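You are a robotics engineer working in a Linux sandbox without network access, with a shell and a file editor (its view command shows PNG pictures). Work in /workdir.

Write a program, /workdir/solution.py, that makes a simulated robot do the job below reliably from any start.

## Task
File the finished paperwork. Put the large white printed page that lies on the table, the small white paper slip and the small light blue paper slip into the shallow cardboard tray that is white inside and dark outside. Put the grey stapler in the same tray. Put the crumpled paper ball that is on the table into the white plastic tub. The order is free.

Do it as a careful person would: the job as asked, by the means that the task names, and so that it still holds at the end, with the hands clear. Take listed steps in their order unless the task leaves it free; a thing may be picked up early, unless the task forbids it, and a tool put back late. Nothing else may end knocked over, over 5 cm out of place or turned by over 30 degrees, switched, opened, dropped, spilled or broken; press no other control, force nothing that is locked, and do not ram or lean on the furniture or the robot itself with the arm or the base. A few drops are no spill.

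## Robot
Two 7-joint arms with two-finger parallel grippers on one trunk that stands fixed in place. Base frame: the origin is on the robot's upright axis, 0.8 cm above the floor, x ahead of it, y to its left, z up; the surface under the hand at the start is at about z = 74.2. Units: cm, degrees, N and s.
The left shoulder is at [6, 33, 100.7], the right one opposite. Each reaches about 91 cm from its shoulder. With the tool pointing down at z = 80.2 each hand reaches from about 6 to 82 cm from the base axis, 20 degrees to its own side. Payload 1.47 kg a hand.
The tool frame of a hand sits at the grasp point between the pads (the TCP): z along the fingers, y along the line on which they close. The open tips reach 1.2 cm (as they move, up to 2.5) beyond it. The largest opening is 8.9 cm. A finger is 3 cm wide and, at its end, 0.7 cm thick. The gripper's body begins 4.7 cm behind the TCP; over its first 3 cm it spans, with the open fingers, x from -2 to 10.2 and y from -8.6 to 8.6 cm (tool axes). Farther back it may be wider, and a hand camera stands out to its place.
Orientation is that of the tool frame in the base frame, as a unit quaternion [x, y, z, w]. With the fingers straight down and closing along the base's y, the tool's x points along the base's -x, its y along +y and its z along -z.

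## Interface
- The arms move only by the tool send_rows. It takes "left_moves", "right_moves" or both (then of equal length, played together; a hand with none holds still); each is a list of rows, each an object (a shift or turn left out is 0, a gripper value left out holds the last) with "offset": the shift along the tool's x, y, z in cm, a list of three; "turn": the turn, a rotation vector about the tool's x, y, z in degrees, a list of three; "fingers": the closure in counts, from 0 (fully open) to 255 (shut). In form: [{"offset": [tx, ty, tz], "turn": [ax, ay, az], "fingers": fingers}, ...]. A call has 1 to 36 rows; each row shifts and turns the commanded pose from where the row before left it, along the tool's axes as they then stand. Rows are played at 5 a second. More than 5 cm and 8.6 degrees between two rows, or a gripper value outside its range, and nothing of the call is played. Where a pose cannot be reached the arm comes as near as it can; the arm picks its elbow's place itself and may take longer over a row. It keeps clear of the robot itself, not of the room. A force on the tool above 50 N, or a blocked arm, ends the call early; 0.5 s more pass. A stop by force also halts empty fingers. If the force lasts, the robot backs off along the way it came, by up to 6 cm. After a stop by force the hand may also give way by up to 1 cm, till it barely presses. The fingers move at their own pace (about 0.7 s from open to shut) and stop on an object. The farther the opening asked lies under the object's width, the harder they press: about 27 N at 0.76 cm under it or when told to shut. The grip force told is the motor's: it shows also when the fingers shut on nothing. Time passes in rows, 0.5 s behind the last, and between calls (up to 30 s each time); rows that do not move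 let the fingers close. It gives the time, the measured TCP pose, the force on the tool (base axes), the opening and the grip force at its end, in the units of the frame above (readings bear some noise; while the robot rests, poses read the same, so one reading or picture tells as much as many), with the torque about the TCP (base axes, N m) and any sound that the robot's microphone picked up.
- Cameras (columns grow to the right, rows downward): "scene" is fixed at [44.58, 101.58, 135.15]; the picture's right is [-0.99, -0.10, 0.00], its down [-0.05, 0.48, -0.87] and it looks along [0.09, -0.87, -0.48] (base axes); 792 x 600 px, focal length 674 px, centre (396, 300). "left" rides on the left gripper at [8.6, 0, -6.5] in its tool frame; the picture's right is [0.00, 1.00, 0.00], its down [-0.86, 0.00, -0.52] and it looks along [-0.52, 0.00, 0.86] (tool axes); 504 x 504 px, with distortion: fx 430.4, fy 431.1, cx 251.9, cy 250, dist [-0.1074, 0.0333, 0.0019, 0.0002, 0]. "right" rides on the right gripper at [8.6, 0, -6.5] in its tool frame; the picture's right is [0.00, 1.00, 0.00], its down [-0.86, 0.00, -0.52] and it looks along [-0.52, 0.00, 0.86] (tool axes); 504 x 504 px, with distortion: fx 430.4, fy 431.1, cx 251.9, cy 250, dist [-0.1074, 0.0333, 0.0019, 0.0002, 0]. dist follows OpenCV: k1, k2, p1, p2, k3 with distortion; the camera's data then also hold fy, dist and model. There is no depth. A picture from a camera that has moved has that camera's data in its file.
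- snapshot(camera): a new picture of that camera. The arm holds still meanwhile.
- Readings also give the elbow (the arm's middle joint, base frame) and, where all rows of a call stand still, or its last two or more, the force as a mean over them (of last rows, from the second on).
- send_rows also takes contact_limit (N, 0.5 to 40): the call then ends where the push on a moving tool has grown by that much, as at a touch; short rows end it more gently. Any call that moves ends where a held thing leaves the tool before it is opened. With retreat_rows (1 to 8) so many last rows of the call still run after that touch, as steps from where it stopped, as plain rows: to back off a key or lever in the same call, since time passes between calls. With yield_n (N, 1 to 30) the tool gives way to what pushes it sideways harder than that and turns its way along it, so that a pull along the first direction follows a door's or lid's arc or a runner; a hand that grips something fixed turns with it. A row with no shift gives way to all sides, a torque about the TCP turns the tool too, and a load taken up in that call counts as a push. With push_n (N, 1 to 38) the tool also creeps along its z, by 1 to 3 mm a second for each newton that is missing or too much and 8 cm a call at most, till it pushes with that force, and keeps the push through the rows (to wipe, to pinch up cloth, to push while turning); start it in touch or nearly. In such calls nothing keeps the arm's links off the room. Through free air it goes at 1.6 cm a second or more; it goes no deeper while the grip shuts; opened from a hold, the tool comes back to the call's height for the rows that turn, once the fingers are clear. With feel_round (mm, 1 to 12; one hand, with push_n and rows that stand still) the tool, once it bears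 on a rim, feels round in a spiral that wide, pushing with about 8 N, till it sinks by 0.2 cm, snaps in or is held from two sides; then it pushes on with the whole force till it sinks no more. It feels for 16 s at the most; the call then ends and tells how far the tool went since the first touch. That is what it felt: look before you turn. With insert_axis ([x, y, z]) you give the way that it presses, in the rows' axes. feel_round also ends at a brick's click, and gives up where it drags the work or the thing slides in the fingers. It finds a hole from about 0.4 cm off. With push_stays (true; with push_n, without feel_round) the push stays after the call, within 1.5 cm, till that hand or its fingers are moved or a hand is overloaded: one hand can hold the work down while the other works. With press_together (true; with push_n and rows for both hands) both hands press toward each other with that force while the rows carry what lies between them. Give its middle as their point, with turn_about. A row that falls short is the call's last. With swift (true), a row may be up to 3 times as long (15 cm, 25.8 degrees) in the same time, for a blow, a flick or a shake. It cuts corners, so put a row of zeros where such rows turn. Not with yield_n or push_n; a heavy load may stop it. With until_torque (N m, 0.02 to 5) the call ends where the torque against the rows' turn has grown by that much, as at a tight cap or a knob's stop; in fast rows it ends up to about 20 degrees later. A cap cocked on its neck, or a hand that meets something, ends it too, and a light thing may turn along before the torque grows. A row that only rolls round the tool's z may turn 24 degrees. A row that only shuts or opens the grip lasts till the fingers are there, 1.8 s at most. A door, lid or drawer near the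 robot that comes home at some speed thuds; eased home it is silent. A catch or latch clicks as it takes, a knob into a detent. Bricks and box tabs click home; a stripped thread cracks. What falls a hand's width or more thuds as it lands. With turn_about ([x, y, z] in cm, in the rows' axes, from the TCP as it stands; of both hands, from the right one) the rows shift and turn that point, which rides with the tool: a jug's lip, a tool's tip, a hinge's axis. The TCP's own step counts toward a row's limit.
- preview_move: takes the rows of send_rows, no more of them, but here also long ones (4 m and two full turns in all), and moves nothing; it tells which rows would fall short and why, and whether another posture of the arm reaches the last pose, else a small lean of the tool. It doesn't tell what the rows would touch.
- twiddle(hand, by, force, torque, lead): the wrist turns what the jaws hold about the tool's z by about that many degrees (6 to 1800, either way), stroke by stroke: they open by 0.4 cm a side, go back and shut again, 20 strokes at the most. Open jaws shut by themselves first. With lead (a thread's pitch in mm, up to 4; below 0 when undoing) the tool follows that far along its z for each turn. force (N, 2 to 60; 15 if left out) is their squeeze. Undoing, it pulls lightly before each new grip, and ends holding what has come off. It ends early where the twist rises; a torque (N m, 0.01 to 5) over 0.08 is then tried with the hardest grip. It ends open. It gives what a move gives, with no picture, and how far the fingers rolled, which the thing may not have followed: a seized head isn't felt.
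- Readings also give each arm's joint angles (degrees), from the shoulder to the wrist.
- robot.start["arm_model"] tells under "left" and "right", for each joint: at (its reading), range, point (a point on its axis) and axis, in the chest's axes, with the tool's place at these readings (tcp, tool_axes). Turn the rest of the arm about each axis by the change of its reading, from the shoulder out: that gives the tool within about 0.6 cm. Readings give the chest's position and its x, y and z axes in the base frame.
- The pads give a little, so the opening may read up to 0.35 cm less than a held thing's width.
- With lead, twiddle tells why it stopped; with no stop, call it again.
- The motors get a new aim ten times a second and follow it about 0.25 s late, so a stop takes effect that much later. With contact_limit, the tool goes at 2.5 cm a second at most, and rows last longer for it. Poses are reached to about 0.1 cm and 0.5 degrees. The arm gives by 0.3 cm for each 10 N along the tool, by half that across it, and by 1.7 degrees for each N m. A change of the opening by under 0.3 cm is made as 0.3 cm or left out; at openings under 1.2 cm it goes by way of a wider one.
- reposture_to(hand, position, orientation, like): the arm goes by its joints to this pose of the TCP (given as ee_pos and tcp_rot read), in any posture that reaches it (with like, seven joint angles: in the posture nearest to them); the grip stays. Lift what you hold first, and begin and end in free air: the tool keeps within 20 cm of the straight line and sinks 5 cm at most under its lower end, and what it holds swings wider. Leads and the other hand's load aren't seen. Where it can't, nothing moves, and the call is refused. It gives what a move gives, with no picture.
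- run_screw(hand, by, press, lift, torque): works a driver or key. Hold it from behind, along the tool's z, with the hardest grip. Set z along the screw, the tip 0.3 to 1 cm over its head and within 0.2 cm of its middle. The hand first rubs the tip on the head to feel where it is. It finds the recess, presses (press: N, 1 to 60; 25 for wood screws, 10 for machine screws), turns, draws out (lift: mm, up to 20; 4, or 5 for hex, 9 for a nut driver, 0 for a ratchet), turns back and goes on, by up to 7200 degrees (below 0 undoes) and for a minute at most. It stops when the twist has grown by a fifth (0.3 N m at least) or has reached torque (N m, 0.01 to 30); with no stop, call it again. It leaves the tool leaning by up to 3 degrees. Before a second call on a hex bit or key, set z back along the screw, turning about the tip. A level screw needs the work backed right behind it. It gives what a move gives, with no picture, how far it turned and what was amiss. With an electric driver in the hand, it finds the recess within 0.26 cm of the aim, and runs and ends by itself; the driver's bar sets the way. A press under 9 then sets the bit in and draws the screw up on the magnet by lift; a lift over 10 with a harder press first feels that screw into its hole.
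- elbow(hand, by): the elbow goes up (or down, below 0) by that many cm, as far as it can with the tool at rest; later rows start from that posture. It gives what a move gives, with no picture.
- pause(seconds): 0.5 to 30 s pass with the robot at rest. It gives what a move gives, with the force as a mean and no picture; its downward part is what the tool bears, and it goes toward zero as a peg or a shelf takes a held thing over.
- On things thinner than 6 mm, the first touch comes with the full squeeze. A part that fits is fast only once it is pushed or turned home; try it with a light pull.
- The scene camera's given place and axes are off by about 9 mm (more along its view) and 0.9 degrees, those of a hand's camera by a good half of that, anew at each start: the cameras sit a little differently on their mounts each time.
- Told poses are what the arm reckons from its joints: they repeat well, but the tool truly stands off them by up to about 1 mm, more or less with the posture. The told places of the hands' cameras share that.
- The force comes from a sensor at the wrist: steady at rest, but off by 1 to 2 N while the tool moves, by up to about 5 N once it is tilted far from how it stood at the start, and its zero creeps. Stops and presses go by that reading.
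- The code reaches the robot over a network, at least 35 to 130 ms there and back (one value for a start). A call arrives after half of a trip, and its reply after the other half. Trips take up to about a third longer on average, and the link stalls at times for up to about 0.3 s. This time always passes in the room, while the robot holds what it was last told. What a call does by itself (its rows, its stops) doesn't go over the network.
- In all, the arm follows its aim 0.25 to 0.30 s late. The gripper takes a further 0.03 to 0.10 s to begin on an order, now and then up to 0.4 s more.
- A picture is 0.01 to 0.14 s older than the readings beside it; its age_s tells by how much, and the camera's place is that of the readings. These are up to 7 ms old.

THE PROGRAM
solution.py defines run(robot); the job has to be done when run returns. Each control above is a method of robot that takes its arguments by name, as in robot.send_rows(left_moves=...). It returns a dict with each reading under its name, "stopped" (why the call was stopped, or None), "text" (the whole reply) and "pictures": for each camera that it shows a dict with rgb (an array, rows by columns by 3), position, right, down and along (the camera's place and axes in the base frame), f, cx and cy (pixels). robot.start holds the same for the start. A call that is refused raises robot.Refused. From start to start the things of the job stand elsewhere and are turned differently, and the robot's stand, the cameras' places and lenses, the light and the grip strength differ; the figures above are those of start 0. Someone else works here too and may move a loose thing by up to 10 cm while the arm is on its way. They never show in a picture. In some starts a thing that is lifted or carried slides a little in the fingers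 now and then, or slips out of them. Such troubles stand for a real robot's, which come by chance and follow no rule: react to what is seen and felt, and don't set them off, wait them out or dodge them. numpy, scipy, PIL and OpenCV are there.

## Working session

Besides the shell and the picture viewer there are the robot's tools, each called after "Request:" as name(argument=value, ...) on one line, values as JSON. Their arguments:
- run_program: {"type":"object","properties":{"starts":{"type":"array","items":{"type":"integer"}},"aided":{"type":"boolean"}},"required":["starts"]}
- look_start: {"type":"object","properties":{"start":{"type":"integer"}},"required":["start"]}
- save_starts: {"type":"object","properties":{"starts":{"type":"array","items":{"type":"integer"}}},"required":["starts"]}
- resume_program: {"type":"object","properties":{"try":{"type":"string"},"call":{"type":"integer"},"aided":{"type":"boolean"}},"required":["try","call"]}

Start 0 reads:
clock: 0.0
left_ee_pos: [36.39, 14.49, 111.48]
left_tcp_rot: [0.0, 1.0, 0.0, 0.0]
left_wrist_force: [0.0, 0.0, 0.0]
left_wrist_torque: [0.0, 0.0, 0.0]
left_gripper_width: 8.9
left_finger_force: 0.1
left_joint angles: [72.3, -27.7, -30.1, 114.6, -13.5, 89.8, -134.8]
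left_elbow: [5.6, 42.89, 128.81]
right_ee_pos: [42.26, -18.75, 108.53]
right_tcp_rot: [0.0, 1.0, 0.0, 0.0]
right_wrist_force: [0.0, 0.0, 0.0]
right_wrist_torque: [0.0, 0.0, 0.0]
right_gripper_width: 8.9
right_finger_force: 0.0
right_joint angles: [93.9, -35.2, -52.7, 113.4, -27.3, 89.8, -133.0]
right_elbow: [11.1, -47.0, 126.51]
chest position: [-0.02, -0.0, 100.71]
chest axes: [[1.0, 0.0, 0.0], [0.0, 1.0, 0.0], [0.0, 0.0, 1.0]]
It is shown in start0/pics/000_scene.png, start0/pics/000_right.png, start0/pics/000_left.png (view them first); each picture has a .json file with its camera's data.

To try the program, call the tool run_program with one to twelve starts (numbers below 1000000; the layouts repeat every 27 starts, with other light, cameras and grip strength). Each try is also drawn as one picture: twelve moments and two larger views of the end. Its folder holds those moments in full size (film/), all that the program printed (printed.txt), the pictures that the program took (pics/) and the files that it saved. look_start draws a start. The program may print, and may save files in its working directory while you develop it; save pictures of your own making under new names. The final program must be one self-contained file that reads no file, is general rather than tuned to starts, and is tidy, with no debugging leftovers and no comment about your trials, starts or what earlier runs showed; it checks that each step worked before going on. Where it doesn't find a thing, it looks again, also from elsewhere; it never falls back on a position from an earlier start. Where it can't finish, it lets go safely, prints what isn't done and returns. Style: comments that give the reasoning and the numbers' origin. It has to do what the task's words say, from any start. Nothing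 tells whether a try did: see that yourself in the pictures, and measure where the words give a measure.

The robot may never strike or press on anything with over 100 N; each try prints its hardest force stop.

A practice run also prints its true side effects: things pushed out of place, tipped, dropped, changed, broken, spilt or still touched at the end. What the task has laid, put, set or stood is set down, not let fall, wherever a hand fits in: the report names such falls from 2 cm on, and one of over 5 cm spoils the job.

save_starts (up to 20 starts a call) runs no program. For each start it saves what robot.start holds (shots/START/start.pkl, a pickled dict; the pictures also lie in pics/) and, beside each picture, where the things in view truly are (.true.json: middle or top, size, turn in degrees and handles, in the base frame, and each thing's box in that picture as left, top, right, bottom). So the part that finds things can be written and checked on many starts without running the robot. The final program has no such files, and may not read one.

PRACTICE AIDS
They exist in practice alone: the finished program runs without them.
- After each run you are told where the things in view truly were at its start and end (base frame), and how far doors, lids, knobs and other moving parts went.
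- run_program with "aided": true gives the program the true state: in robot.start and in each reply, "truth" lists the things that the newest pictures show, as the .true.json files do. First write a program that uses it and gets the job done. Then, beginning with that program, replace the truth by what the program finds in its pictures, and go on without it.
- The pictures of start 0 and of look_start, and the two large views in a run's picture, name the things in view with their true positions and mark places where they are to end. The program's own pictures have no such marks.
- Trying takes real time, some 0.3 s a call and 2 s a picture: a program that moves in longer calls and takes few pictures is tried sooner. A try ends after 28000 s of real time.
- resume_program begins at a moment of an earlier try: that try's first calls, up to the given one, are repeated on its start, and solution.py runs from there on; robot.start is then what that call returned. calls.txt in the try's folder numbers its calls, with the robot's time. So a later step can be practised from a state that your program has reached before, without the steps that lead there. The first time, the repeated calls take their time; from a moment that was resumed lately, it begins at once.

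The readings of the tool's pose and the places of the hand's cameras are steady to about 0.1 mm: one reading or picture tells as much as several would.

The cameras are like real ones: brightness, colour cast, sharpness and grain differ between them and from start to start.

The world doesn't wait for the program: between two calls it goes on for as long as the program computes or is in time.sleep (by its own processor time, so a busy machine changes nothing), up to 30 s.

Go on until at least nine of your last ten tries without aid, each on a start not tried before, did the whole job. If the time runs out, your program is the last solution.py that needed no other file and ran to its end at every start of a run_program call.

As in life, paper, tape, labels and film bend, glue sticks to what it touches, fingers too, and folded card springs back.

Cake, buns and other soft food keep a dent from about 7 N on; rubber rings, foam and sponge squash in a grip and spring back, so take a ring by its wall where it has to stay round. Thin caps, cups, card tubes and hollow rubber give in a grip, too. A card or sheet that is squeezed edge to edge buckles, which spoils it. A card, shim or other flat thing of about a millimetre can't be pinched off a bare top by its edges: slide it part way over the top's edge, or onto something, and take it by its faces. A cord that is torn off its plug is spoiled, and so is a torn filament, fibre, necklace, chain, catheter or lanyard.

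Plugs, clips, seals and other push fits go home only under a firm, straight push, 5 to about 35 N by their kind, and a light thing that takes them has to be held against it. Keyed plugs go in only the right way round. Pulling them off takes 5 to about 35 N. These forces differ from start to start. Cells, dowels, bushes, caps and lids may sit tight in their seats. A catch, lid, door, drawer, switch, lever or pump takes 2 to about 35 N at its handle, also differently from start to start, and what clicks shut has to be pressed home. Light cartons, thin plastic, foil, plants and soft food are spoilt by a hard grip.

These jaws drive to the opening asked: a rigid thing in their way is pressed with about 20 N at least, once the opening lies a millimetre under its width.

```bash
cd /workdir; ls -laR . | head -50; cat start0/pics/*.json; nproc; free -g; python3 -c "import cv2,scipy,numpy;print(cv2.__version__,scipy.__version__,numpy.__version__)"; pip list 2>/dev/null
```

```text
.:
total 16
drwxr-xr-x  4 agent agent 4096 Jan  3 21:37 .
drwxr-xr-x 22 root  root  4096 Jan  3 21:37 ..
drwxr-xr-x  2 agent agent 4096 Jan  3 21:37 pics
drwxr-xr-x  3 agent agent 4096 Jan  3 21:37 start0

./pics:
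total 8
drwxr-xr-x 2 agent agent 4096 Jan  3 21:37 .
drwxr-xr-x 4 agent agent 4096 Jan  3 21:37 ..

./start0:
total 12
drwxr-xr-x 3 agent agent 4096 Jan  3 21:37 .
drwxr-xr-x 4 agent agent 4096 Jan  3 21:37 ..
drwxr-xr-x 2 agent agent 4096 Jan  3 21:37 pics

./start0/pics:
total 1352
drwxr-xr-x 2 agent agent   4096 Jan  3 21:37 .
drwxr-xr-x 3 agent agent   4096 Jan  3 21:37 ..
-rw-r--r-- 1 agent agent    271 Jan  1  1970 000_left.json
-rw-r--r-- 1 agent agent 327329 Jan  1  1970 000_left.png
-rw-r--r-- 1 agent agent    270 Jan  1  1970 000_right.json
-rw-r--r-- 1 agent agent 369831 Jan  1  1970 000_right.png
-rw-r--r-- 1 agent agent    197 Jan  1  1970 000_scene.json
-rw-r--r-- 1 agent agent 661981 Jan  1  1970 000_scene.png
{"position": [27.68, 14.55, 117.94], "right": [-0.0007, 1.0, 0.0003], "down": [0.8559, 0.0005, 0.5172], "along": [0.5173, 0.0007, -0.8559], "f": 430.4, "cx": 251.9, "cy": 250.0, "fy": 431.1, "dist": [-0.1074, 0.0333, 0.0019, 0.0002, 0], "model": "radial", "age_s": 0.032}{"position": [33.61, -19.0, 115.04], "right": [-0.0009, 1.0, 0.0006], "down": [0.8556, 0.0005, 0.5176], "along": [0.5176, 0.001, -0.8556], "f": 430.4, "cx": 251.9, "cy": 250.0, "fy": 431.1, "dist": [-0.1074, 0.0333, 0.0019, 0.0002, 0], "model": "radial", "age_s": 0.027}{"position": [44.58, 101.58, 135.15], "right": [-0.9945, -0.105, 0.0], "down": [-0.0509, 0.4822, -0.8746], "along": [0.0918, -0.8697, -0.4849], "f": 674.4, "cx": 396.0, "cy": 300.0, "age_s": 0.102}2
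               total        used        free      shared  buff/cache   available
Mem:               3           0           3           0           0           3
Swap:              0           0           0
4.12.0 1.16.1 2.3.5
```

View /workdir/start0/pics/000_scene.png

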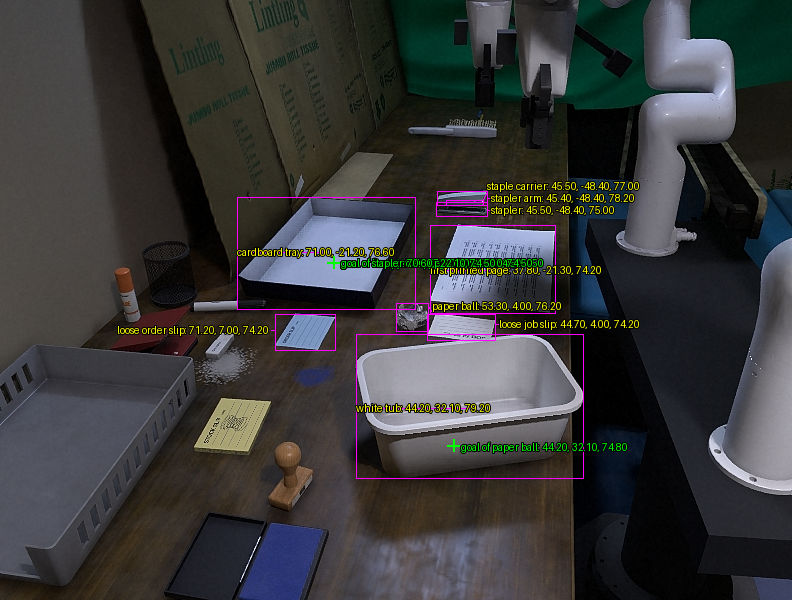

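View /workdir/start0/pics/000_right.png

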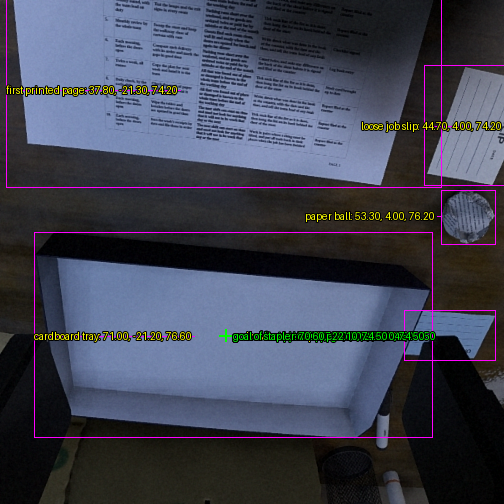

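View /workdir/start0/pics/000_left.png

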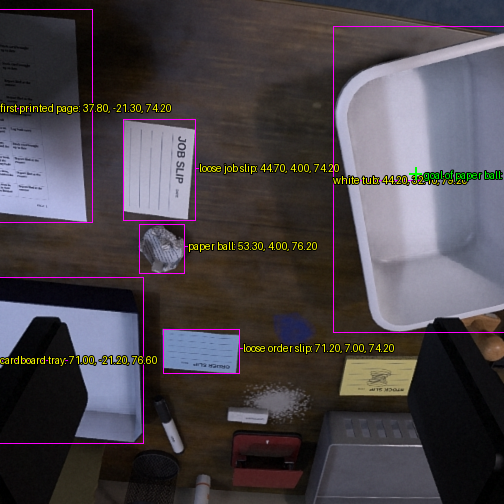

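Request:
save_starts(starts=[0,1,2,3,4,5,6,7,8,9,10,11,12,13,14,15,16,17,18,19])

```text
shots/0: start.pkl, pics/000_scene.true.json, pics/000_right.true.json, pics/000_left.true.json
shots/1: start.pkl, pics/000_scene.true.json, pics/000_right.true.json, pics/000_left.true.json
shots/2: start.pkl, pics/000_scene.true.json, pics/000_right.true.json, pics/000_left.true.json
shots/3: start.pkl, pics/000_scene.true.json, pics/000_right.true.json, pics/000_left.true.json
shots/4: start.pkl, pics/000_scene.true.json, pics/000_right.true.json, pics/000_left.true.json
shots/5: start.pkl, pics/000_scene.true.json, pics/000_right.true.json, pics/000_left.true.json
shots/6: start.pkl, pics/000_scene.true.json, pics/000_right.true.json, pics/000_left.true.json
shots/7: start.pkl, pics/000_scene.true.json, pics/000_right.true.json, pics/000_left.true.json
shots/8: start.pkl, pics/000_scene.true.json, pics/000_right.true.json, pics/000_left.true.json
shots/9: start.pkl, pics/000_scene.true.json, pics/000_right.true.json, pics/000_left.true.json
shots/10: start.pkl, pics/000_scene.true.json, pics/000_right.true.json, pics/000_left.true.json
shots/11: start.pkl, pics/000_scene.true.json, pics/000_right.true.json, pics/000_left.true.json
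shots/12: start.pkl, pics/000_scene.true.json, pics/000_right.true.json, pics/000_left.true.json
shots/13: start.pkl, pics/000_scene.true.json, pics/000_right.true.json, pics/000_left.true.json
shots/14: start.pkl, pics/000_scene.true.json, pics/000_right.true.json, pics/000_left.true.json
shots/15: start.pkl, pics/000_scene.true.json, pics/000_right.true.json, pics/000_left.true.json
shots/16: start.pkl, pics/000_scene.true.json, pics/000_right.true.json, pics/000_left.true.json
shots/17: start.pkl, pics/000_scene.true.json, pics/000_right.true.json, pics/000_left.true.json
shots/18: start.pkl, pics/000_scene.true.json, pics/000_right.true.json, pics/000_left.true.json
shots/19: start.pkl, pics/000_scene.true.json, pics/000_right.true.json, pics/000_left.true.json
```

```bash
cd /workdir; ls shots shots/0 shots/0/pics; cat shots/0/pics/*scene*.true.json; python3 -c "
import pickle
d=pickle.load(open('shots/0/start.pkl','rb'))
for k,v in d.items():
    if k=='pictures':
        for c,p in v.items(): print(c,{a:(b if a!='rgb' else b.shape) for a,b in p.items()})
    else: print(k,v)
"
```

```text
shots:
0
1
10
11
12
13
14
15
16
17
18
19
2
3
4
5
6
7
8
9

shots/0:
pics
start.pkl

shots/0/pics:
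000_left.json
000_left.png
000_left.true.json
000_right.json
000_right.png
000_right.true.json
000_scene.json
000_scene.png
000_scene.true.json
{"time_s": 0.0, "things": [{"name": "first printed page", "centre": [37.8, -21.3, 74.2], "corners": [[24.8, -37.6, 74.5], [46.2, -40.4, 74.4], [50.7, -5.0, 74.2], [29.3, -2.3, 74.2]], "top_z": 74.5, "own_corners": [[50.7, -5.0, 74.2], [29.3, -2.3, 74.2], [24.8, -37.6, 74.5], [46.2, -40.4, 74.4]], "lies_open": 1.0, "box": [430, 225, 555, 313]}, {"name": "cardboard tray", "top": [70.6, -22.1, 74.5], "size": [23.6, 38.0], "yaw": 173.0}, {"name": "loose job slip", "centre": [44.7, 4.0, 74.2], "corners": [[49.3, -0.4, 74.2], [50.4, 6.9, 74.2], [40.1, 8.5, 74.2], [39.0, 1.2, 74.2]], "top_z": 74.3, "own_corners": [[39.0, 1.2, 74.2], [49.3, -0.4, 74.2], [50.4, 6.9, 74.2], [40.1, 8.5, 74.2]], "lies_open": 1.0, "box": [427, 314, 495, 340]}, {"name": "loose order slip", "centre": [71.2, 7.0, 74.2], "corners": [[67.0, 2.2, 74.2], [74.4, 1.4, 74.2], [75.4, 11.9, 74.2], [68.0, 12.6, 74.2]], "top_z": 74.3, "own_corners": [[68.0, 12.6, 74.2], [67.0, 2.2, 74.2], [74.4, 1.4, 74.2], [75.4, 11.9, 74.2]], "lies_open": 1.0, "box": [275, 314, 335, 350]}, {"name": "stapler", "centre": [45.5, -48.4, 75.0], "size": [3.3, 12.0, 1.6], "yaw": -97.0, "tilt": 0, "foot_top_z": [74.2, 75.8], "box": [436, 202, 487, 216]}, {"name": "paper ball", "centre": [53.3, 4.0, 76.2], "size": [5.5, 5.0, 4.6], "yaw": 18.0, "tilt": 15, "foot_top_z": [73.0, 79.4], "box": [396, 303, 428, 331]}, {"name": "white tub", "centre": [44.2, 32.1, 79.2], "size": [27.0, 17.0, 10.0], "yaw": -164.0, "tilt": 0, "foot_top_z": [74.2, 84.2], "box": [356, 334, 583, 478]}, {"name": "stapler arm", "centre": [45.4, -48.4, 78.2], "handles": [[41.6, -47.9, 79.2]], "moves": "turns", "axis": [-0.11, -0.99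, 0.0], "pivot": [50.6, -49.0, 76.4], "now": -0.0, "shut_open": [0.0, 5.0], "box": [437, 191, 487, 205]}, {"name": "staple carrier", "centre": [45.5, -48.4, 77.0], "moves": "turns", "axis": [-0.11, -0.99, 0.0], "pivot": [50.6, -49.0, 76.4], "now": -0.0, "shut_open": [0.0, 10.0], "box": [446, 200, 483, 205]}, {"name": "cardboard tray", "centre": [71.0, -21.2, 76.6], "size": [26.2, 41.9, 4.6], "yaw": 173.0, "tilt": 0, "foot_top_z": [74.2, 79.1], "box": [237, 197, 415, 309]}]}stopped None
text clock: 0.0
left_ee_pos: [36.39, 14.49, 111.48]
left_tcp_rot: [0.0, 1.0, 0.0, 0.0]
left_wrist_force: [0.0, 0.0, 0.0]
left_wrist_torque: [0.0, 0.0, 0.0]
left_gripper_width: 8.9
left_finger_force: 0.1
left_joint angles: [72.3, -27.7, -30.1, 114.6, -13.5, 89.8, -134.8]
left_elbow: [5.6, 42.89, 128.81]
right_ee_pos: [42.26, -18.75, 108.53]
right_tcp_rot: [0.0, 1.0, 0.0, 0.0]
right_wrist_force: [0.0, 0.0, 0.0]
right_wrist_torque: [0.0, 0.0, 0.0]
right_gripper_width: 8.9
right_finger_force: 0.0
right_joint angles: [93.9, -35.2, -52.7, 113.4, -27.3, 89.8, -133.0]
right_elbow: [11.1, -47.0, 126.51]
chest position: [-0.02, -0.0, 100.71]
chest axes: [[1.0, 0.0, 0.0], [0.0, 1.0, 0.0], [0.0, 0.0, 1.0]]
clock 0.0
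left_ee_pos [36.39, 14.49, 111.48]
left_tcp_rot [0.0, 1.0, 0.0, 0.0]
left_wrist_force [0.0, 0.0, 0.0]
left_wrist_torque [0.0, 0.0, 0.0]
left_gripper_width 8.9
left_finger_force 0.1
left_joint angles [72.3, -27.7, -30.1, 114.6, -13.5, 89.8, -134.8]
left_elbow [5.6, 42.89, 128.81]
right_ee_pos [42.26, -18.75, 108.53]
right_tcp_rot [0.0, 1.0, 0.0, 0.0]
right_wrist_force [0.0, 0.0, 0.0]
right_wrist_torque [0.0, 0.0, 0.0]
right_gripper_width 8.9
right_finger_force 0.0
right_joint angles [93.9, -35.2, -52.7, 113.4, -27.3, 89.8, -133.0]
right_elbow [11.1, -47.0, 126.51]
chest position [-0.02, -0.0, 100.71]
chest axes [[1.0, 0.0, 0.0], [0.0, 1.0, 0.0], [0.0, 0.0, 1.0]]
scene {'position': array([ 44.58, 101.58, 135.15]), 'right': array([-0.9945, -0.105 ,  0.    ]), 'down': array([-0.0509,  0.4822, -0.8746]), 'along': array([ 0.0918, -0.8697, -0.4849]), 'f': 674.4, 'cx': 396.0, 'cy': 300.0, 'age_s': 0.102, 'rgb': (600, 792, 3)}
right {'position': array([ 33.61, -19.  , 115.04]), 'right': array([-9.e-04,  1.e+00,  6.e-04]), 'down': array([8.556e-01, 5.000e-04, 5.176e-01]), 'along': array([ 0.5176,  0.001 , -0.8556]), 'f': 430.4, 'cx': 251.9, 'cy': 250.0, 'fy': 431.1, 'dist': array([-0.1074,  0.0333,  0.0019,  0.0002,  0.    ]), 'model': 'radial', 'age_s': 0.027, 'rgb': (504, 504, 3)}
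left {'position': array([ 27.68,  14.55, 117.94]), 'right': array([-7.e-04,  1.e+00,  3.e-04]), 'down': array([8.559e-01, 5.000e-04, 5.172e-01]), 'along': array([ 5.173e-01,  7.000e-04, -8.559e-01]), 'f': 430.4, 'cx': 251.9, 'cy': 250.0, 'fy': 431.1, 'dist': array([-0.1074,  0.0333,  0.0019,  0.0002,  0.    ]), 'model': 'radial', 'age_s': 0.032, 'rgb': (504, 504, 3)}
arm_model {'left': {'at': [72.32, -27.66, -30.1, 114.61, -13.46, 89.79, -134.8], 'range': [[-175.0, 175.0], [-116.0, 118.0], [-175.0, 175.0], [-3.0, 181.0], [-175.0, 175.0], [-95.0, 178.0], [-175.0, 175.0]], 'point': [[6.0, 33.0, 0.0], [6.0, 33.0, 0.0], [1.87, 45.96, 25.95], [5.6, 42.93, 28.06], [31.04, 19.88, 35.47], [31.04, 19.88, 35.47], [36.39, 14.49, 25.77]], 'axis': [[0.0, 0.0, -1.0], [0.9528, 0.3036, 0.0], [0.141, -0.4424, -0.8857], [0.6894, 0.6859, -0.2329], [-0.7047, 0.7095, 0.0036], [0.7095, 0.7047, -0.0002], [0.0001, 0.0002, 1.0]], 'slides': [False, False, False, False, False, False, False], 'tcp': [36.39, 14.49, 10.79], 'tool_axes': [[-1.0, -0.0001, 0.0001], [-0.0001, 1.0, -0.0002], [-0.0001, -0.0002, -1.0]]}, 'right': {'at': [93.92, -35.22, -52.7, 113.41, -27.31, 89.78, -132.97], 'range': [[-175.0, 175.0], [-116.0, 118.0], [-175.0, 175.0], [-3.0, 181.0], [-175.0, 175.0], [-95.0, 178.0], [-175.0, 175.0]], 'point': [[6.0, -33.0, 0.0], [6.0, -33.0, 0.0], [7.15, -49.86, 23.94], [11.14, -46.98, 25.77], [37.11, -24.33, 32.53], [37.11, -24.33, 32.53], [42.29, -18.76, 22.83]], 'axis': [[0.0, 0.0, 1.0], [-0.9977, -0.0683, 0.0], [0.0394, -0.5754, 0.8169], [-0.649, 0.6069, 0.4588], [0.6816, 0.7317, -0.0037], [-0.7317, 0.6816, 0.0], [0.0, 0.0, -1.0]], 'slides': [False, False, False, False, False, False, False], 'tcp': [42.29, -18.77, 7.85], 'tool_axes': [[-1.0, 0.0, 0.0], [0.0, 1.0, 0.0], [0.0, 0.0, -1.0]]}}
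```

Request:
save_starts(starts=[20,21,22,23,24,25,26])

```text
shots/20: start.pkl, pics/000_scene.true.json, pics/000_right.true.json, pics/000_left.true.json
shots/21: start.pkl, pics/000_scene.true.json, pics/000_right.true.json, pics/000_left.true.json
shots/22: start.pkl, pics/000_scene.true.json, pics/000_right.true.json, pics/000_left.true.json
shots/23: start.pkl, pics/000_scene.true.json, pics/000_right.true.json, pics/000_left.true.json
shots/24: start.pkl, pics/000_scene.true.json, pics/000_right.true.json, pics/000_left.true.json
shots/25: start.pkl, pics/000_scene.true.json, pics/000_right.true.json, pics/000_left.true.json
shots/26: start.pkl, pics/000_scene.true.json, pics/000_right.true.json, pics/000_left.true.json
```

```bash
cd /workdir; mkdir -p dev; cat > dev/sum.py <<'E'
import json,pickle,numpy as np,cv2,glob
for s in range(27):
    d=pickle.load(open(f'shots/{s}/start.pkl','rb'))
    th={}
    for c in ('scene','left','right'):
        for t in json.load(open(f'shots/{s}/pics/000_{c}.true.json'))['things']:
            if 'top' in t: continue
            th[t['name']]=t
    print('==',s,'scene',d['pictures']['scene']['position'],d['pictures']['scene']['f'],d['pictures']['scene']['rgb'].shape,'L',d['left_ee_pos'],'R',d['right_ee_pos'],d['chest position'], d['pictures']['left']['f'])
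    for n,t in th.items():
        if 'own_corners' in t:
            c=np.array(t['own_corners']);e1=c[1]-c[0];e2=c[2]-c[1]
            L=e1 if np.linalg.norm(e1)>np.linalg.norm(e2) else e2
            print('   ',n,t['centre'],round(np.linalg.norm(e1),1),round(np.linalg.norm(e2),1),'ang',round(np.degrees(np.arctan2(L[1],L[0]))%180),'z',c[:,2],t['top_z'],'minx',c[:,0].min(),t['lies_open'])
        elif 'size' in t: print('   ',n,t['centre'],t['size'],t['yaw'])
E
python3 dev/sum.py
cat > dev/mont.py <<'E'
import sys,cv2,numpy as np
def mont(files,out,cols,w):
    ims=[]
    for f in files:
        im=cv2.imread(f) if isinstance(f,str) else f
        im=cv2.resize(im,(w,int(im.shape[0]*w/im.shape[1])),interpolation=cv2.INTER_AREA)
        if isinstance(f,str): cv2.putText(im,f[-34:],(3,12),0,0.4,(0,255,255),1)
        ims.append(im)
    h=max(i.shape[0] for i in ims)
    ims=[np.pad(i,((0,h-i.shape[0]),(0,0),(0,0))) for i in ims]
    while len(ims)%cols: ims.append(np.zeros_like(ims[0]))
    cv2.imwrite(out,np.vstack([np.hstack(ims[i:i+cols]) for i in range(0,len(ims),cols)]))
if __name__=='__main__': mont(sys.argv[4:],sys.argv[1],int(sys.argv[2]),int(sys.argv[3]))
E
for k in 0 1 2; do python3 dev/mont.py dev/m$k.jpg 3 600 $(for s in $(seq $((k*9)) $((k*9+8))); do echo shots/$s/pics/000_scene.png; done); done
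```

```text
== 0 scene [ 44.58 101.58 135.15] 674.4 (600, 792, 3) L [36.39, 14.49, 111.48] R [42.26, -18.75, 108.53] [-0.02, -0.0, 100.71] 430.4
    first printed page [37.8, -21.3, 74.2] 21.6 35.6 ang 83 z [74.2 74.2 74.5 74.4] 74.5 minx 24.8 1.0
    loose job slip [44.7, 4.0, 74.2] 10.4 7.4 ang 171 z [74.2 74.2 74.2 74.2] 74.3 minx 39.0 1.0
    loose order slip [71.2, 7.0, 74.2] 10.4 7.4 ang 85 z [74.2 74.2 74.2 74.2] 74.3 minx 67.0 1.0
    stapler [45.5, -48.4, 75.0] [3.3, 12.0, 1.6] -97.0
    paper ball [53.3, 4.0, 76.2] [5.5, 5.0, 4.6] 18.0
    white tub [44.2, 32.1, 79.2] [27.0, 17.0, 10.0] -164.0
    cardboard tray [71.0, -21.2, 76.6] [26.2, 41.9, 4.6] 173.0
== 1 scene [  19.71 -118.58  141.38] 591.0 (600, 792, 3) L [37.81, 10.01, 112.82] R [39.87, -23.59, 110.17] [-0.01, -0.01, 100.71] 430.4
    first printed page [34.1, -26.4, 75.8] 21.5 35.6 ang 86 z [75.8 75.8 76.1 75.9] 76.1 minx 22.2 1.0
    loose job slip [39.5, -0.6, 75.8] 10.5 7.4 ang 175 z [75.8 75.8 75.8 75.8] 75.9 minx 33.9 1.0
    loose order slip [65.8, 4.0, 75.8] 10.5 7.4 ang 88 z [75.8 75.8 75.8 75.8] 75.9 minx 61.9 1.0
    stapler [43.5, -52.9, 76.6] [3.3, 12.0, 1.6] -93.0
    paper ball [55.8, 9.4, 77.8] [5.5, 5.0, 4.6] -52.0
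    white tub [37.6, 17.0, 80.8] [27.0, 17.0, 10.0] -9.0
    cardboard tray [67.3, -24.3, 78.2] [26.2, 41.9, 4.6] 177.0
== 2 scene [ 91.54  84.47 124.94] 680.8 (600, 792, 3) L [38.79, 5.62, 106.25] R [40.01, -30.85, 110.29] [-0.01, 0.01, 100.71] 430.4
    first printed page [34.2, -32.3, 74.5] 21.6 35.6 ang 85 z [74.5 74.5 74.8 74.7] 74.8 minx 21.8 1.0
    loose job slip [40.4, -6.7, 74.5] 10.5 7.5 ang 173 z [74.5 74.5 74.5 74.5] 74.6 minx 34.7 1.0
    loose order slip [66.8, -2.8, 74.5] 10.4 7.4 ang 86 z [74.5 74.5 74.5 74.5] 74.6 minx 62.7 1.0
    stapler [42.9, -59.1, 75.3] [3.3, 12.0, 1.6] -95.0
    paper ball [71.2, 7.8, 76.5] [5.5, 5.0, 4.6] 56.0
    white tub [39.4, 21.4, 79.5] [27.0, 17.0, 10.0] -5.0
    cardboard tray [67.5, -31.1, 76.9] [26.2, 41.9, 4.6] 175.0
== 3 scene [  67.11 -110.43  144.26] 606.1 (600, 792, 3) L [35.78, 15.78, 111.26] R [36.78, -13.45, 109.3] [-0.02, 0.02, 100.7] 430.4
    first printed page [36.9, -18.9, 75.3] 21.6 35.7 ang 93 z [75.3 75.3 75.6 75.5] 75.6 minx 25.1 1.0
    loose job slip [39.1, 7.3, 75.3] 10.5 7.4 ang 2 z [75.3 75.3 75.3 75.3] 75.4 minx 33.7 1.0
    loose order slip [64.6, 15.0, 75.3] 10.4 7.4 ang 95 z [75.3 75.3 75.3 75.3] 75.4 minx 60.5 1.0
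    stapler [49.4, -44.1, 76.1] [3.3, 12.0, 1.6] -86.0
    paper ball [53.4, 9.8, 77.3] [5.5, 5.0, 4.6] -177.0
    white tub [42.5, 28.6, 80.3] [27.0, 17.0, 10.0] 82.0
== 4 scene [ 49.27 103.59 123.41] 696.8 (600, 792, 3) L [35.24, 17.16, 114.92] R [33.66, -19.99, 112.44] [-0.01, -0.03, 100.7] 430.4
    first printed page [39.1, -25.1, 75.1] 21.6 35.6 ang 94 z [75.1 75.1 75.4 75.2] 75.4 minx 27.2 1.0
    loose job slip [41.1, 1.1, 75.1] 10.5 7.3 ang 3 z [75.1 75.1 75.1 75.1] 75.2 minx 35.7 1.0
    loose order slip [66.6, 9.1, 75.1] 10.5 7.4 ang 95 z [75.1 75.1 75.1 75.1] 75.2 minx 62.4 1.0
    stapler [51.9, -50.2, 75.8] [3.3, 12.0, 1.6] -86.0
    paper ball [59.1, 23.3, 77.1] [5.5, 5.0, 4.6] 8.0
    white tub [36.6, 21.4, 80.0] [27.0, 17.0, 10.0] -86.0
== 5 scene [108.26 105.73 147.07] 824.2 (600, 792, 3) L [49.59, 1.51, 108.08] R [38.38, -25.93, 110.9] [-0.0, 0.01, 100.68] 430.4
    first printed page [37.7, -36.7, 74.6] 21.6 35.5 ang 82 z [74.6 74.6 74.9 74.7] 74.9 minx 24.7 1.0
    loose job slip [44.8, -11.4, 74.6] 10.5 7.4 ang 171 z [74.6 74.6 74.6 74.6] 74.7 minx 39.1 1.0
    loose order slip [71.4, -8.6, 74.6] 10.4 7.3 ang 85 z [74.6 74.6 74.6 74.6] 74.7 minx 67.2 1.0
    stapler [45.3, -63.9, 75.3] [3.3, 12.0, 1.6] -97.0
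    paper ball [71.2, 3.7, 76.6] [5.5, 5.0, 4.6] -119.0
    white tub [42.4, 17.7, 79.5] [27.0, 17.0, 10.0] -146.0
    rubber stamp [65.3, 28.4, 78.4] [6.2, 3.2, 7.8] -107.0
== 6 scene [  92.73 -103.62  135.14] 633.5 (600, 792, 3) L [35.05, 17.46, 110.13] R [44.23, -13.95, 106.32] [-0.01, -0.01, 100.71] 430.4
    first printed page [40.2, -15.2, 74.8] 21.7 35.6 ang 95 z [74.8 74.8 75.2 75. ] 75.2 minx 27.9 1.0
    loose job slip [41.6, 11.1, 74.9] 10.5 7.4 ang 4 z [74.8 74.8 74.8 74.8] 74.9 minx 36.2 1.0
    loose order slip [66.9, 19.6, 74.9] 10.5 7.3 ang 97 z [74.8 74.8 74.8 74.8] 74.9 minx 62.6 1.0
    stapler [53.6, -40.0, 75.6] [3.3, 12.0, 1.6] -84.0
    paper ball [49.7, 9.7, 76.8] [5.5, 5.0, 4.6] -150.0
    white tub [40.8, 30.6, 79.8] [27.0, 17.0, 10.0] -13.0
    cardboard tray [72.7, -8.0, 77.3] [26.2, 41.9, 4.6] -174.0
== 7 scene [   0.76 -109.14  141.44] 684.6 (600, 792, 3) L [36.72, 13.61, 109.99] R [36.43, -14.39, 116.62] [0.01, 0.01, 100.7] 430.4
    first printed page [35.5, -24.3, 75.3] 21.6 35.6 ang 92 z [75.3 75.3 75.6 75.4] 75.6 minx 24.0 1.0
    loose job slip [38.1, 1.9, 75.3] 10.5 7.4 ang 1 z [75.3 75.3 75.3 75.3] 75.4 minx 32.8 1.0
    loose order slip [63.8, 9.3, 75.3] 10.4 7.4 ang 94 z [75.3 75.3 75.3 75.3] 75.4 minx 59.7 1.0
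    stapler [47.6, -49.7, 76.0] [3.3, 12.0, 1.6] -87.0
    paper ball [64.2, 21.2, 77.3] [5.5, 5.0, 4.6] 35.0
    white tub [31.1, 27.6, 80.2] [27.0, 17.0, 10.0] -21.0
== 8 scene [  4.13 104.74 128.72] 658.7 (600, 792, 3) L [38.55, 25.61, 111.72] R [38.51, -7.14, 108.16] [0.0, 0.01, 100.7] 430.4
    first printed page [41.9, -13.2, 75.7] 21.6 35.6 ang 95 z [75.7 75.7 76.1 75.9] 76.1 minx 29.5 1.0
    loose job slip [43.1, 13.1, 75.8] 10.5 7.4 ang 4 z [75.7 75.7 75.7 75.7] 75.8 minx 37.6 1.0
    loose order slip [68.3, 21.9, 75.8] 10.5 7.4 ang 97 z [75.7 75.7 75.7 75.7] 75.8 minx 64.0 1.0
    stapler [55.4, -37.9, 76.5] [3.3, 12.0, 1.6] -84.0
    paper ball [52.7, 12.0, 77.7] [5.5, 5.0, 4.6] 58.0
    white tub [34.9, 44.1, 80.7] [27.0, 17.0, 10.0] 4.0
== 9 scene [ -10.14 -110.1   120.08] 824.2 (600, 792, 3) L [35.94, 15.56, 108.63] R [40.02, -23.33, 109.87] [0.01, 0.01, 100.7] 430.4
    first printed page [35.4, -21.0, 75.6] 21.6 35.6 ang 86 z [75.6 75.6 75.9 75.8] 75.9 minx 23.5 1.0
    loose job slip [40.8, 4.7, 75.6] 10.5 7.3 ang 175 z [75.6 75.6 75.6 75.6] 75.7 minx 35.2 1.0
    loose order slip [67.1, 9.3, 75.6] 10.5 7.4 ang 88 z [75.6 75.6 75.6 75.6] 75.7 minx 63.2 1.0
    stapler [44.8, -47.6, 76.4] [3.3, 12.0, 1.6] -93.0
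    paper ball [50.9, 4.5, 77.6] [5.5, 5.0, 4.6] 161.0
    white tub [38.9, 26.0, 80.6] [27.0, 17.0, 10.0] 154.0
    cardboard tray [68.6, -18.9, 78.0] [26.2, 41.9, 4.6] 177.0
== 10 scene [  53.36 -119.19  133.16] 662.6 (600, 792, 3) L [35.88, 15.72, 113.11] R [34.66, -18.2, 115.19] [-0.0, 0.02, 100.71] 430.4
    first printed page [35.9, -19.1, 74.6] 21.6 35.6 ang 87 z [74.6 74.6 75.  74.8] 75.0 minx 24.2 1.0
    loose job slip [40.9, 6.8, 74.7] 10.5 7.4 ang 176 z [74.6 74.6 74.6 74.6] 74.7 minx 35.4 1.0
    loose order slip [67.1, 11.8, 74.7] 10.5 7.4 ang 89 z [74.6 74.6 74.6 74.6] 74.7 minx 63.3 1.0
    stapler [45.7, -45.4, 75.4] [3.3, 12.0, 1.6] -92.0
    paper ball [31.5, 11.5, 76.6] [5.5, 5.0, 4.6] -177.0
    white tub [43.6, 24.8, 79.6] [27.0, 17.0, 10.0] 173.0
== 11 scene [  71.12 -114.04  143.  ] 621.1 (600, 792, 3) L [36.9, 13.1, 110.58] R [41.55, -20.36, 107.87] [-0.0, -0.0, 100.71] 430.4
    first printed page [38.1, -23.9, 75.3] 21.6 35.6 ang 91 z [75.3 75.3 75.7 75.5] 75.7 minx 27.1 1.0
    loose job slip [41.5, 2.2, 75.4] 10.5 7.4 ang 179 z [75.3 75.3 75.3 75.4] 75.4 minx 36.2 1.0
    loose order slip [67.3, 8.8, 75.4] 10.5 7.4 ang 93 z [75.3 75.3 75.3 75.3] 75.5 minx 63.4 1.0
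    stapler [49.5, -49.7, 76.1] [3.3, 12.0, 1.6] -89.0
    paper ball [48.5, 1.5, 77.4] [5.5, 5.0, 4.6] -9.0
    white tub [45.1, 20.2, 80.3] [27.0, 17.0, 10.0] -179.0
    cardboard tray [71.0, -19.3, 77.8] [26.2, 41.9, 4.6] -179.0
== 12 scene [ 76.24  99.76 141.89] 581.9 (600, 792, 3) L [36.44, 14.46, 113.87] R [37.16, -12.24, 115.78] [0.01, 0.03, 100.71] 430.4
    first printed page [36.5, -17.9, 74.3] 21.6 35.6 ang 91 z [74.3 74.3 74.6 74.4] 74.6 minx 25.3 1.0
    loose job slip [39.6, 8.3, 74.3] 10.5 7.4 ang 0 z [74.3 74.3 74.3 74.3] 74.4 minx 34.3 1.0
    loose order slip [65.3, 15.2, 74.3] 10.5 7.4 ang 93 z [74.3 74.3 74.3 74.3] 74.4 minx 61.4 1.0
    stapler [48.2, -43.5, 75.0] [3.3, 12.0, 1.6] -88.0
    paper ball [31.5, 4.5, 76.3] [5.5, 5.0, 4.6] 48.0
    white tub [41.6, 32.1, 79.2] [27.0, 17.0, 10.0] -173.0
== 13 scene [ 65.6  106.32 131.6 ] 683.6 (600, 792, 3) L [41.89, 19.63, 109.28] R [37.16, -12.16, 113.88] [-0.0, 0.01, 100.7] 430.4
    first printed page [43.0, -17.5, 74.2] 21.6 35.6 ang 84 z [74.2 74.2 74.6 74.4] 74.6 minx 30.5 1.0
    loose job slip [49.2, 8.1, 74.3] 10.5 7.4 ang 173 z [74.2 74.2 74.2 74.2] 74.3 minx 43.5 1.0
    loose order slip [75.6, 11.8, 74.3] 10.5 7.4 ang 86 z [74.2 74.2 74.2 74.2] 74.3 minx 71.5 1.0
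    stapler [51.5, -44.3, 75.0] [3.3, 12.0, 1.6] -95.0
    paper ball [60.1, 11.6, 76.2] [5.5, 5.0, 4.6] -21.0
    white tub [54.9, 32.7, 79.2] [27.0, 17.0, 10.0] 173.0
== 14 scene [ 10.44 103.57 139.26] 657.4 (600, 792, 3) L [39.03, 24.92, 106.76] R [36.75, -13.53, 109.8] [0.01, -0.02, 100.69] 430.4
    first printed page [37.2, -13.3, 74.3] 21.6 35.5 ang 91 z [74.3 74.3 74.6 74.4] 74.6 minx 26.0 1.0
    loose job slip [40.3, 12.8, 74.3] 10.5 7.4 ang 0 z [74.3 74.3 74.3 74.3] 74.4 minx 35.0 1.0
    loose order slip [66.0, 19.7, 74.3] 10.5 7.4 ang 93 z [74.3 74.3 74.3 74.3] 74.4 minx 62.1 1.0
    stapler [48.9, -38.9, 75.1] [3.3, 12.0, 1.6] -88.0
    paper ball [50.8, 15.1, 76.3] [5.5, 5.0, 4.6] 111.0
    white tub [34.2, 38.0, 79.3] [27.0, 17.0, 10.0] 160.0
== 15 scene [ 46.12  97.33 138.3 ] 645.8 (600, 792, 3) L [37.39, 11.58, 114.54] R [34.37, -18.79, 115.38] [-0.01, -0.0, 100.7] 430.4
    first printed page [33.8, -24.7, 74.4] 21.6 35.6 ang 88 z [74.4 74.4 74.7 74.6] 74.7 minx 22.3 1.0
    loose job slip [38.6, 1.2, 74.4] 10.4 7.4 ang 176 z [74.4 74.4 74.4 74.4] 74.5 minx 33.2 1.0
    loose order slip [64.8, 6.4, 74.4] 10.5 7.4 ang 89 z [74.4 74.4 74.4 74.4] 74.5 minx 61.0 1.0
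    stapler [43.8, -51.0, 75.2] [3.3, 12.0, 1.6] -92.0
    paper ball [51.1, 7.7, 76.4] [5.5, 5.0, 4.6] -174.0
    white tub [33.6, 32.6, 79.4] [27.0, 17.0, 10.0] 26.0
== 16 scene [  7.04  98.84 129.32] 697.4 (600, 792, 3) L [42.5, 18.12, 106.18] R [36.32, -14.53, 113.8] [-0.01, 0.01, 100.68] 430.4
    first printed page [33.9, -20.7, 74.5] 21.6 35.6 ang 88 z [74.5 74.5 74.8 74.6] 74.8 minx 22.5 1.0
    loose job slip [38.6, 5.2, 74.5] 10.5 7.4 ang 177 z [74.5 74.5 74.5 74.5] 74.6 minx 33.1 1.0
    loose order slip [64.7, 10.5, 74.5] 10.5 7.4 ang 89 z [74.5 74.5 74.5 74.5] 74.6 minx 61.0 1.0
    stapler [44.1, -47.0, 75.3] [3.3, 12.0, 1.6] -91.0
    paper ball [57.1, 19.8, 76.5] [5.5, 5.0, 4.6] 23.0
    white tub [31.5, 36.0, 79.5] [27.0, 17.0, 10.0] 119.0
    rubber stamp [55.1, 46.8, 78.4] [6.2, 3.2, 7.8] -101.0
    slip pad [66.9, 36.5, 74.9] [10.5, 7.4, 0.8] -86.0
== 17 scene [   5.97 -114.    132.14] 624.3 (600, 792, 3) L [37.14, 12.29, 111.52] R [35.48, -16.61, 110.31] [0.02, -0.01, 100.68] 430.4
    first printed page [40.3, -23.1, 75.0] 21.6 35.6 ang 85 z [75.  75.  75.4 75.2] 75.4 minx 27.9 1.0
    loose job slip [46.3, 2.5, 75.1] 10.5 7.4 ang 173 z [75.  75.  75.  75.1] 75.1 minx 40.7 1.0
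    loose order slip [72.7, 6.4, 75.1] 10.4 7.4 ang 86 z [75. 75. 75. 75.] 75.2 minx 68.7 1.0
    stapler [48.9, -49.9, 75.8] [3.3, 12.0, 1.6] -95.0
    paper ball [56.4, 0.2, 77.1] [5.5, 5.0, 4.6] -172.0
    white tub [53.8, 23.7, 80.0] [27.0, 17.0, 10.0] -143.0
== 18 scene [  -2.49 -112.31  127.56] 691.2 (600, 792, 3) L [36.42, 14.42, 115.64] R [36.49, -14.15, 116.29] [-0.01, 0.01, 100.71] 430.4
    first printed page [37.4, -23.1, 75.2] 21.6 35.5 ang 89 z [75.2 75.2 75.6 75.4] 75.6 minx 26.4 1.0
    loose job slip [41.4, 2.9, 75.3] 10.5 7.4 ang 178 z [75.2 75.2 75.2 75.2] 75.3 minx 36.0 1.0
    loose order slip [67.4, 8.9, 75.2] 10.5 7.4 ang 91 z [75.2 75.2 75.2 75.2] 75.3 minx 63.6 1.0
    stapler [48.2, -49.1, 76.0] [3.3, 12.0, 1.6] -90.0
    paper ball [65.9, 20.8, 77.2] [5.5, 5.0, 4.6] -31.0
    white tub [35.4, 29.4, 80.2] [27.0, 17.0, 10.0] -158.0
== 19 scene [ 87.19 100.95 126.79] 654.3 (600, 792, 3) L [41.95, 19.53, 111.19] R [36.66, -13.73, 116.42] [0.01, -0.01, 100.71] 430.4
    first printed page [34.4, -17.3, 75.0] 21.6 35.5 ang 90 z [75.  75.  75.4 75.2] 75.4 minx 23.5 1.0
    loose job slip [38.3, 8.8, 75.1] 10.4 7.4 ang 178 z [75. 75. 75. 75.] 75.1 minx 33.0 1.0
    loose order slip [64.3, 14.8, 75.1] 10.5 7.4 ang 91 z [75. 75. 75. 75.] 75.1 minx 60.5 1.0
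    stapler [45.3, -43.2, 75.8] [3.3, 12.0, 1.6] -90.0
    paper ball [54.7, 30.8, 77.0] [5.5, 5.0, 4.6] 143.0
    white tub [33.1, 37.1, 80.0] [27.0, 17.0, 10.0] 62.0
== 20 scene [  53.75 -111.3   134.31] 624.6 (600, 792, 3) L [40.89, 21.74, 108.93] R [37.03, -12.75, 107.77] [0.02, -0.02, 100.71] 430.4
    first printed page [39.1, -14.7, 74.2] 21.7 35.5 ang 95 z [74.2 74.2 74.5 74.3] 74.5 minx 26.9 1.0
    loose job slip [40.7, 11.6, 74.2] 10.5 7.4 ang 3 z [74.2 74.2 74.2 74.2] 74.3 minx 35.3 1.0
    loose order slip [66.1, 20.0, 74.2] 10.6 7.3 ang 97 z [74.2 74.2 74.2 74.2] 74.3 minx 61.8 1.0
    stapler [52.3, -39.6, 75.0] [3.3, 12.0, 1.6] -85.0
    paper ball [59.5, 14.0, 76.2] [5.5, 5.0, 4.6] 179.0
    white tub [32.8, 36.4, 79.2] [27.0, 17.0, 10.0] 134.0
    cardboard tray [65.0, -13.3, 76.6] [26.2, 41.9, 4.6] 3.0
== 21 scene [ 67.52  97.38 124.61] 684.9 (600, 792, 3) L [36.28, 14.72, 108.84] R [32.99, -21.15, 115.25] [-0.0, 0.01, 100.7] 430.4
    first printed page [34.1, -27.3, 75.9] 21.6 35.6 ang 87 z [75.9 75.9 76.2 76.1] 76.2 minx 22.5 1.0
    loose job slip [38.9, -1.4, 75.9] 10.5 7.4 ang 176 z [75.9 75.9 75.9 75.9] 76.0 minx 33.4 1.0
    loose order slip [65.1, 3.7, 75.9] 10.5 7.4 ang 89 z [75.9 75.9 75.9 75.9] 76.0 minx 61.3 1.0
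    stapler [44.0, -53.6, 76.7] [3.3, 12.0, 1.6] -92.0
    paper ball [48.9, 21.1, 77.9] [5.5, 5.0, 4.6] -87.0
    white tub [36.1, 28.5, 80.9] [27.0, 17.0, 10.0] 85.0
    rubber stamp [55.8, 40.1, 79.8] [6.2, 3.2, 7.8] -102.0
== 22 scene [  22.6  -124.19  115.27] 802.5 (600, 792, 3) L [35.9, 15.69, 110.94] R [36.8, -13.37, 110.31] [0.0, -0.01, 100.71] 430.4
    first printed page [36.0, -21.9, 75.2] 21.6 35.6 ang 88 z [75.2 75.2 75.6 75.4] 75.6 minx 24.6 1.0
    loose job slip [40.6, 4.0, 75.3] 10.5 7.4 ang 177 z [75.2 75.2 75.2 75.2] 75.3 minx 35.1 1.0
    loose order slip [66.7, 9.4, 75.3] 10.5 7.4 ang 90 z [75.2 75.2 75.2 75.2] 75.3 minx 63.0 1.0
    stapler [46.2, -48.1, 76.0] [3.3, 12.0, 1.6] -91.0
    paper ball [65.1, 22.8, 77.2] [5.5, 5.0, 4.6] -161.0
    white tub [42.3, 30.3, 80.2] [27.0, 17.0, 10.0] 96.0
== 23 scene [  65.55 -131.98  131.91] 653.3 (600, 792, 3) L [31.87, 2.95, 117.99] R [37.4, -27.35, 110.23] [-0.0, 0.0, 100.7] 430.4
    first printed page [35.1, -38.2, 75.9] 21.6 35.5 ang 85 z [75.9 75.9 76.3 76.1] 76.3 minx 22.9 1.0
    loose job slip [40.9, -12.5, 76.0] 10.5 7.4 ang 174 z [75.9 75.9 75.9 75.9] 76.0 minx 35.3 1.0
    loose order slip [67.3, -8.4, 76.0] 10.4 7.4 ang 87 z [75.9 75.9 75.9 75.9] 76.0 minx 63.3 1.0
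    stapler [44.0, -64.9, 76.7] [3.3, 12.0, 1.6] -94.0
    paper ball [68.4, 0.2, 77.9] [5.5, 5.0, 4.6] 86.0
    white tub [48.2, 8.5, 80.9] [27.0, 17.0, 10.0] 34.0
== 24 scene [ 79.06 105.51 119.59] 695.3 (600, 792, 3) L [33.79, 19.8, 111.77] R [37.19, -12.28, 111.63] [-0.02, 0.01, 100.7] 430.4
    first printed page [34.0, -17.8, 75.2] 21.6 35.5 ang 90 z [75.2 75.2 75.6 75.4] 75.6 minx 23.1 1.0
    loose job slip [37.6, 8.3, 75.3] 10.5 7.4 ang 179 z [75.2 75.2 75.2 75.2] 75.3 minx 32.3 1.0
    loose order slip [63.5, 14.7, 75.3] 10.5 7.4 ang 92 z [75.2 75.2 75.2 75.2] 75.3 minx 59.6 1.0
    stapler [45.3, -43.6, 76.0] [3.3, 12.0, 1.6] -89.0
    paper ball [58.0, 25.8, 77.2] [5.5, 5.0, 4.6] 93.0
    white tub [33.5, 39.3, 80.2] [27.0, 17.0, 10.0] 166.0
== 25 scene [ 89.79  79.06 131.95] 663.6 (600, 792, 3) L [39.14, 1.02, 116.44] R [35.55, -35.57, 112.73] [0.0, -0.01, 100.71] 430.4
    first printed page [35.7, -38.1, 76.0] 21.6 35.6 ang 86 z [76.  76.  76.3 76.1] 76.3 minx 23.6 1.0
    loose job slip [41.3, -12.4, 76.0] 10.4 7.4 ang 175 z [76. 76. 76. 76.] 76.1 minx 35.7 1.0
    loose order slip [67.6, -8.0, 76.0] 10.5 7.4 ang 87 z [76. 76. 76. 76.] 76.1 minx 63.6 1.0
    stapler [44.8, -64.7, 76.8] [3.3, 12.0, 1.6] -94.0
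    paper ball [66.8, 6.0, 78.0] [5.5, 5.0, 4.6] 3.0
    white tub [39.1, 8.6, 81.0] [27.0, 17.0, 10.0] -77.0
== 26 scene [  57.38 -121.01  128.7 ] 670.6 (600, 792, 3) L [37.34, 11.6, 116.76] R [40.99, -21.6, 108.45] [0.01, 0.02, 100.71] 430.4
    first printed page [32.8, -23.5, 75.7] 21.6 35.6 ang 90 z [75.7 75.7 76.  75.9] 76.0 minx 21.8 1.0
    loose job slip [36.7, 2.5, 75.7] 10.5 7.4 ang 178 z [75.7 75.7 75.7 75.7] 75.8 minx 31.3 1.0
    loose order slip [62.7, 8.5, 75.7] 10.5 7.4 ang 91 z [75.7 75.7 75.7 75.7] 75.8 minx 58.9 1.0
    stapler [43.6, -49.5, 76.5] [3.3, 12.0, 1.6] -90.0
    paper ball [44.1, -0.4, 77.7] [5.5, 5.0, 4.6] -21.0
    white tub [42.0, 24.5, 80.7] [27.0, 17.0, 10.0] -176.0
    cardboard tray [65.8, -19.6, 78.1] [26.2, 41.9, 4.6] -180.0
```

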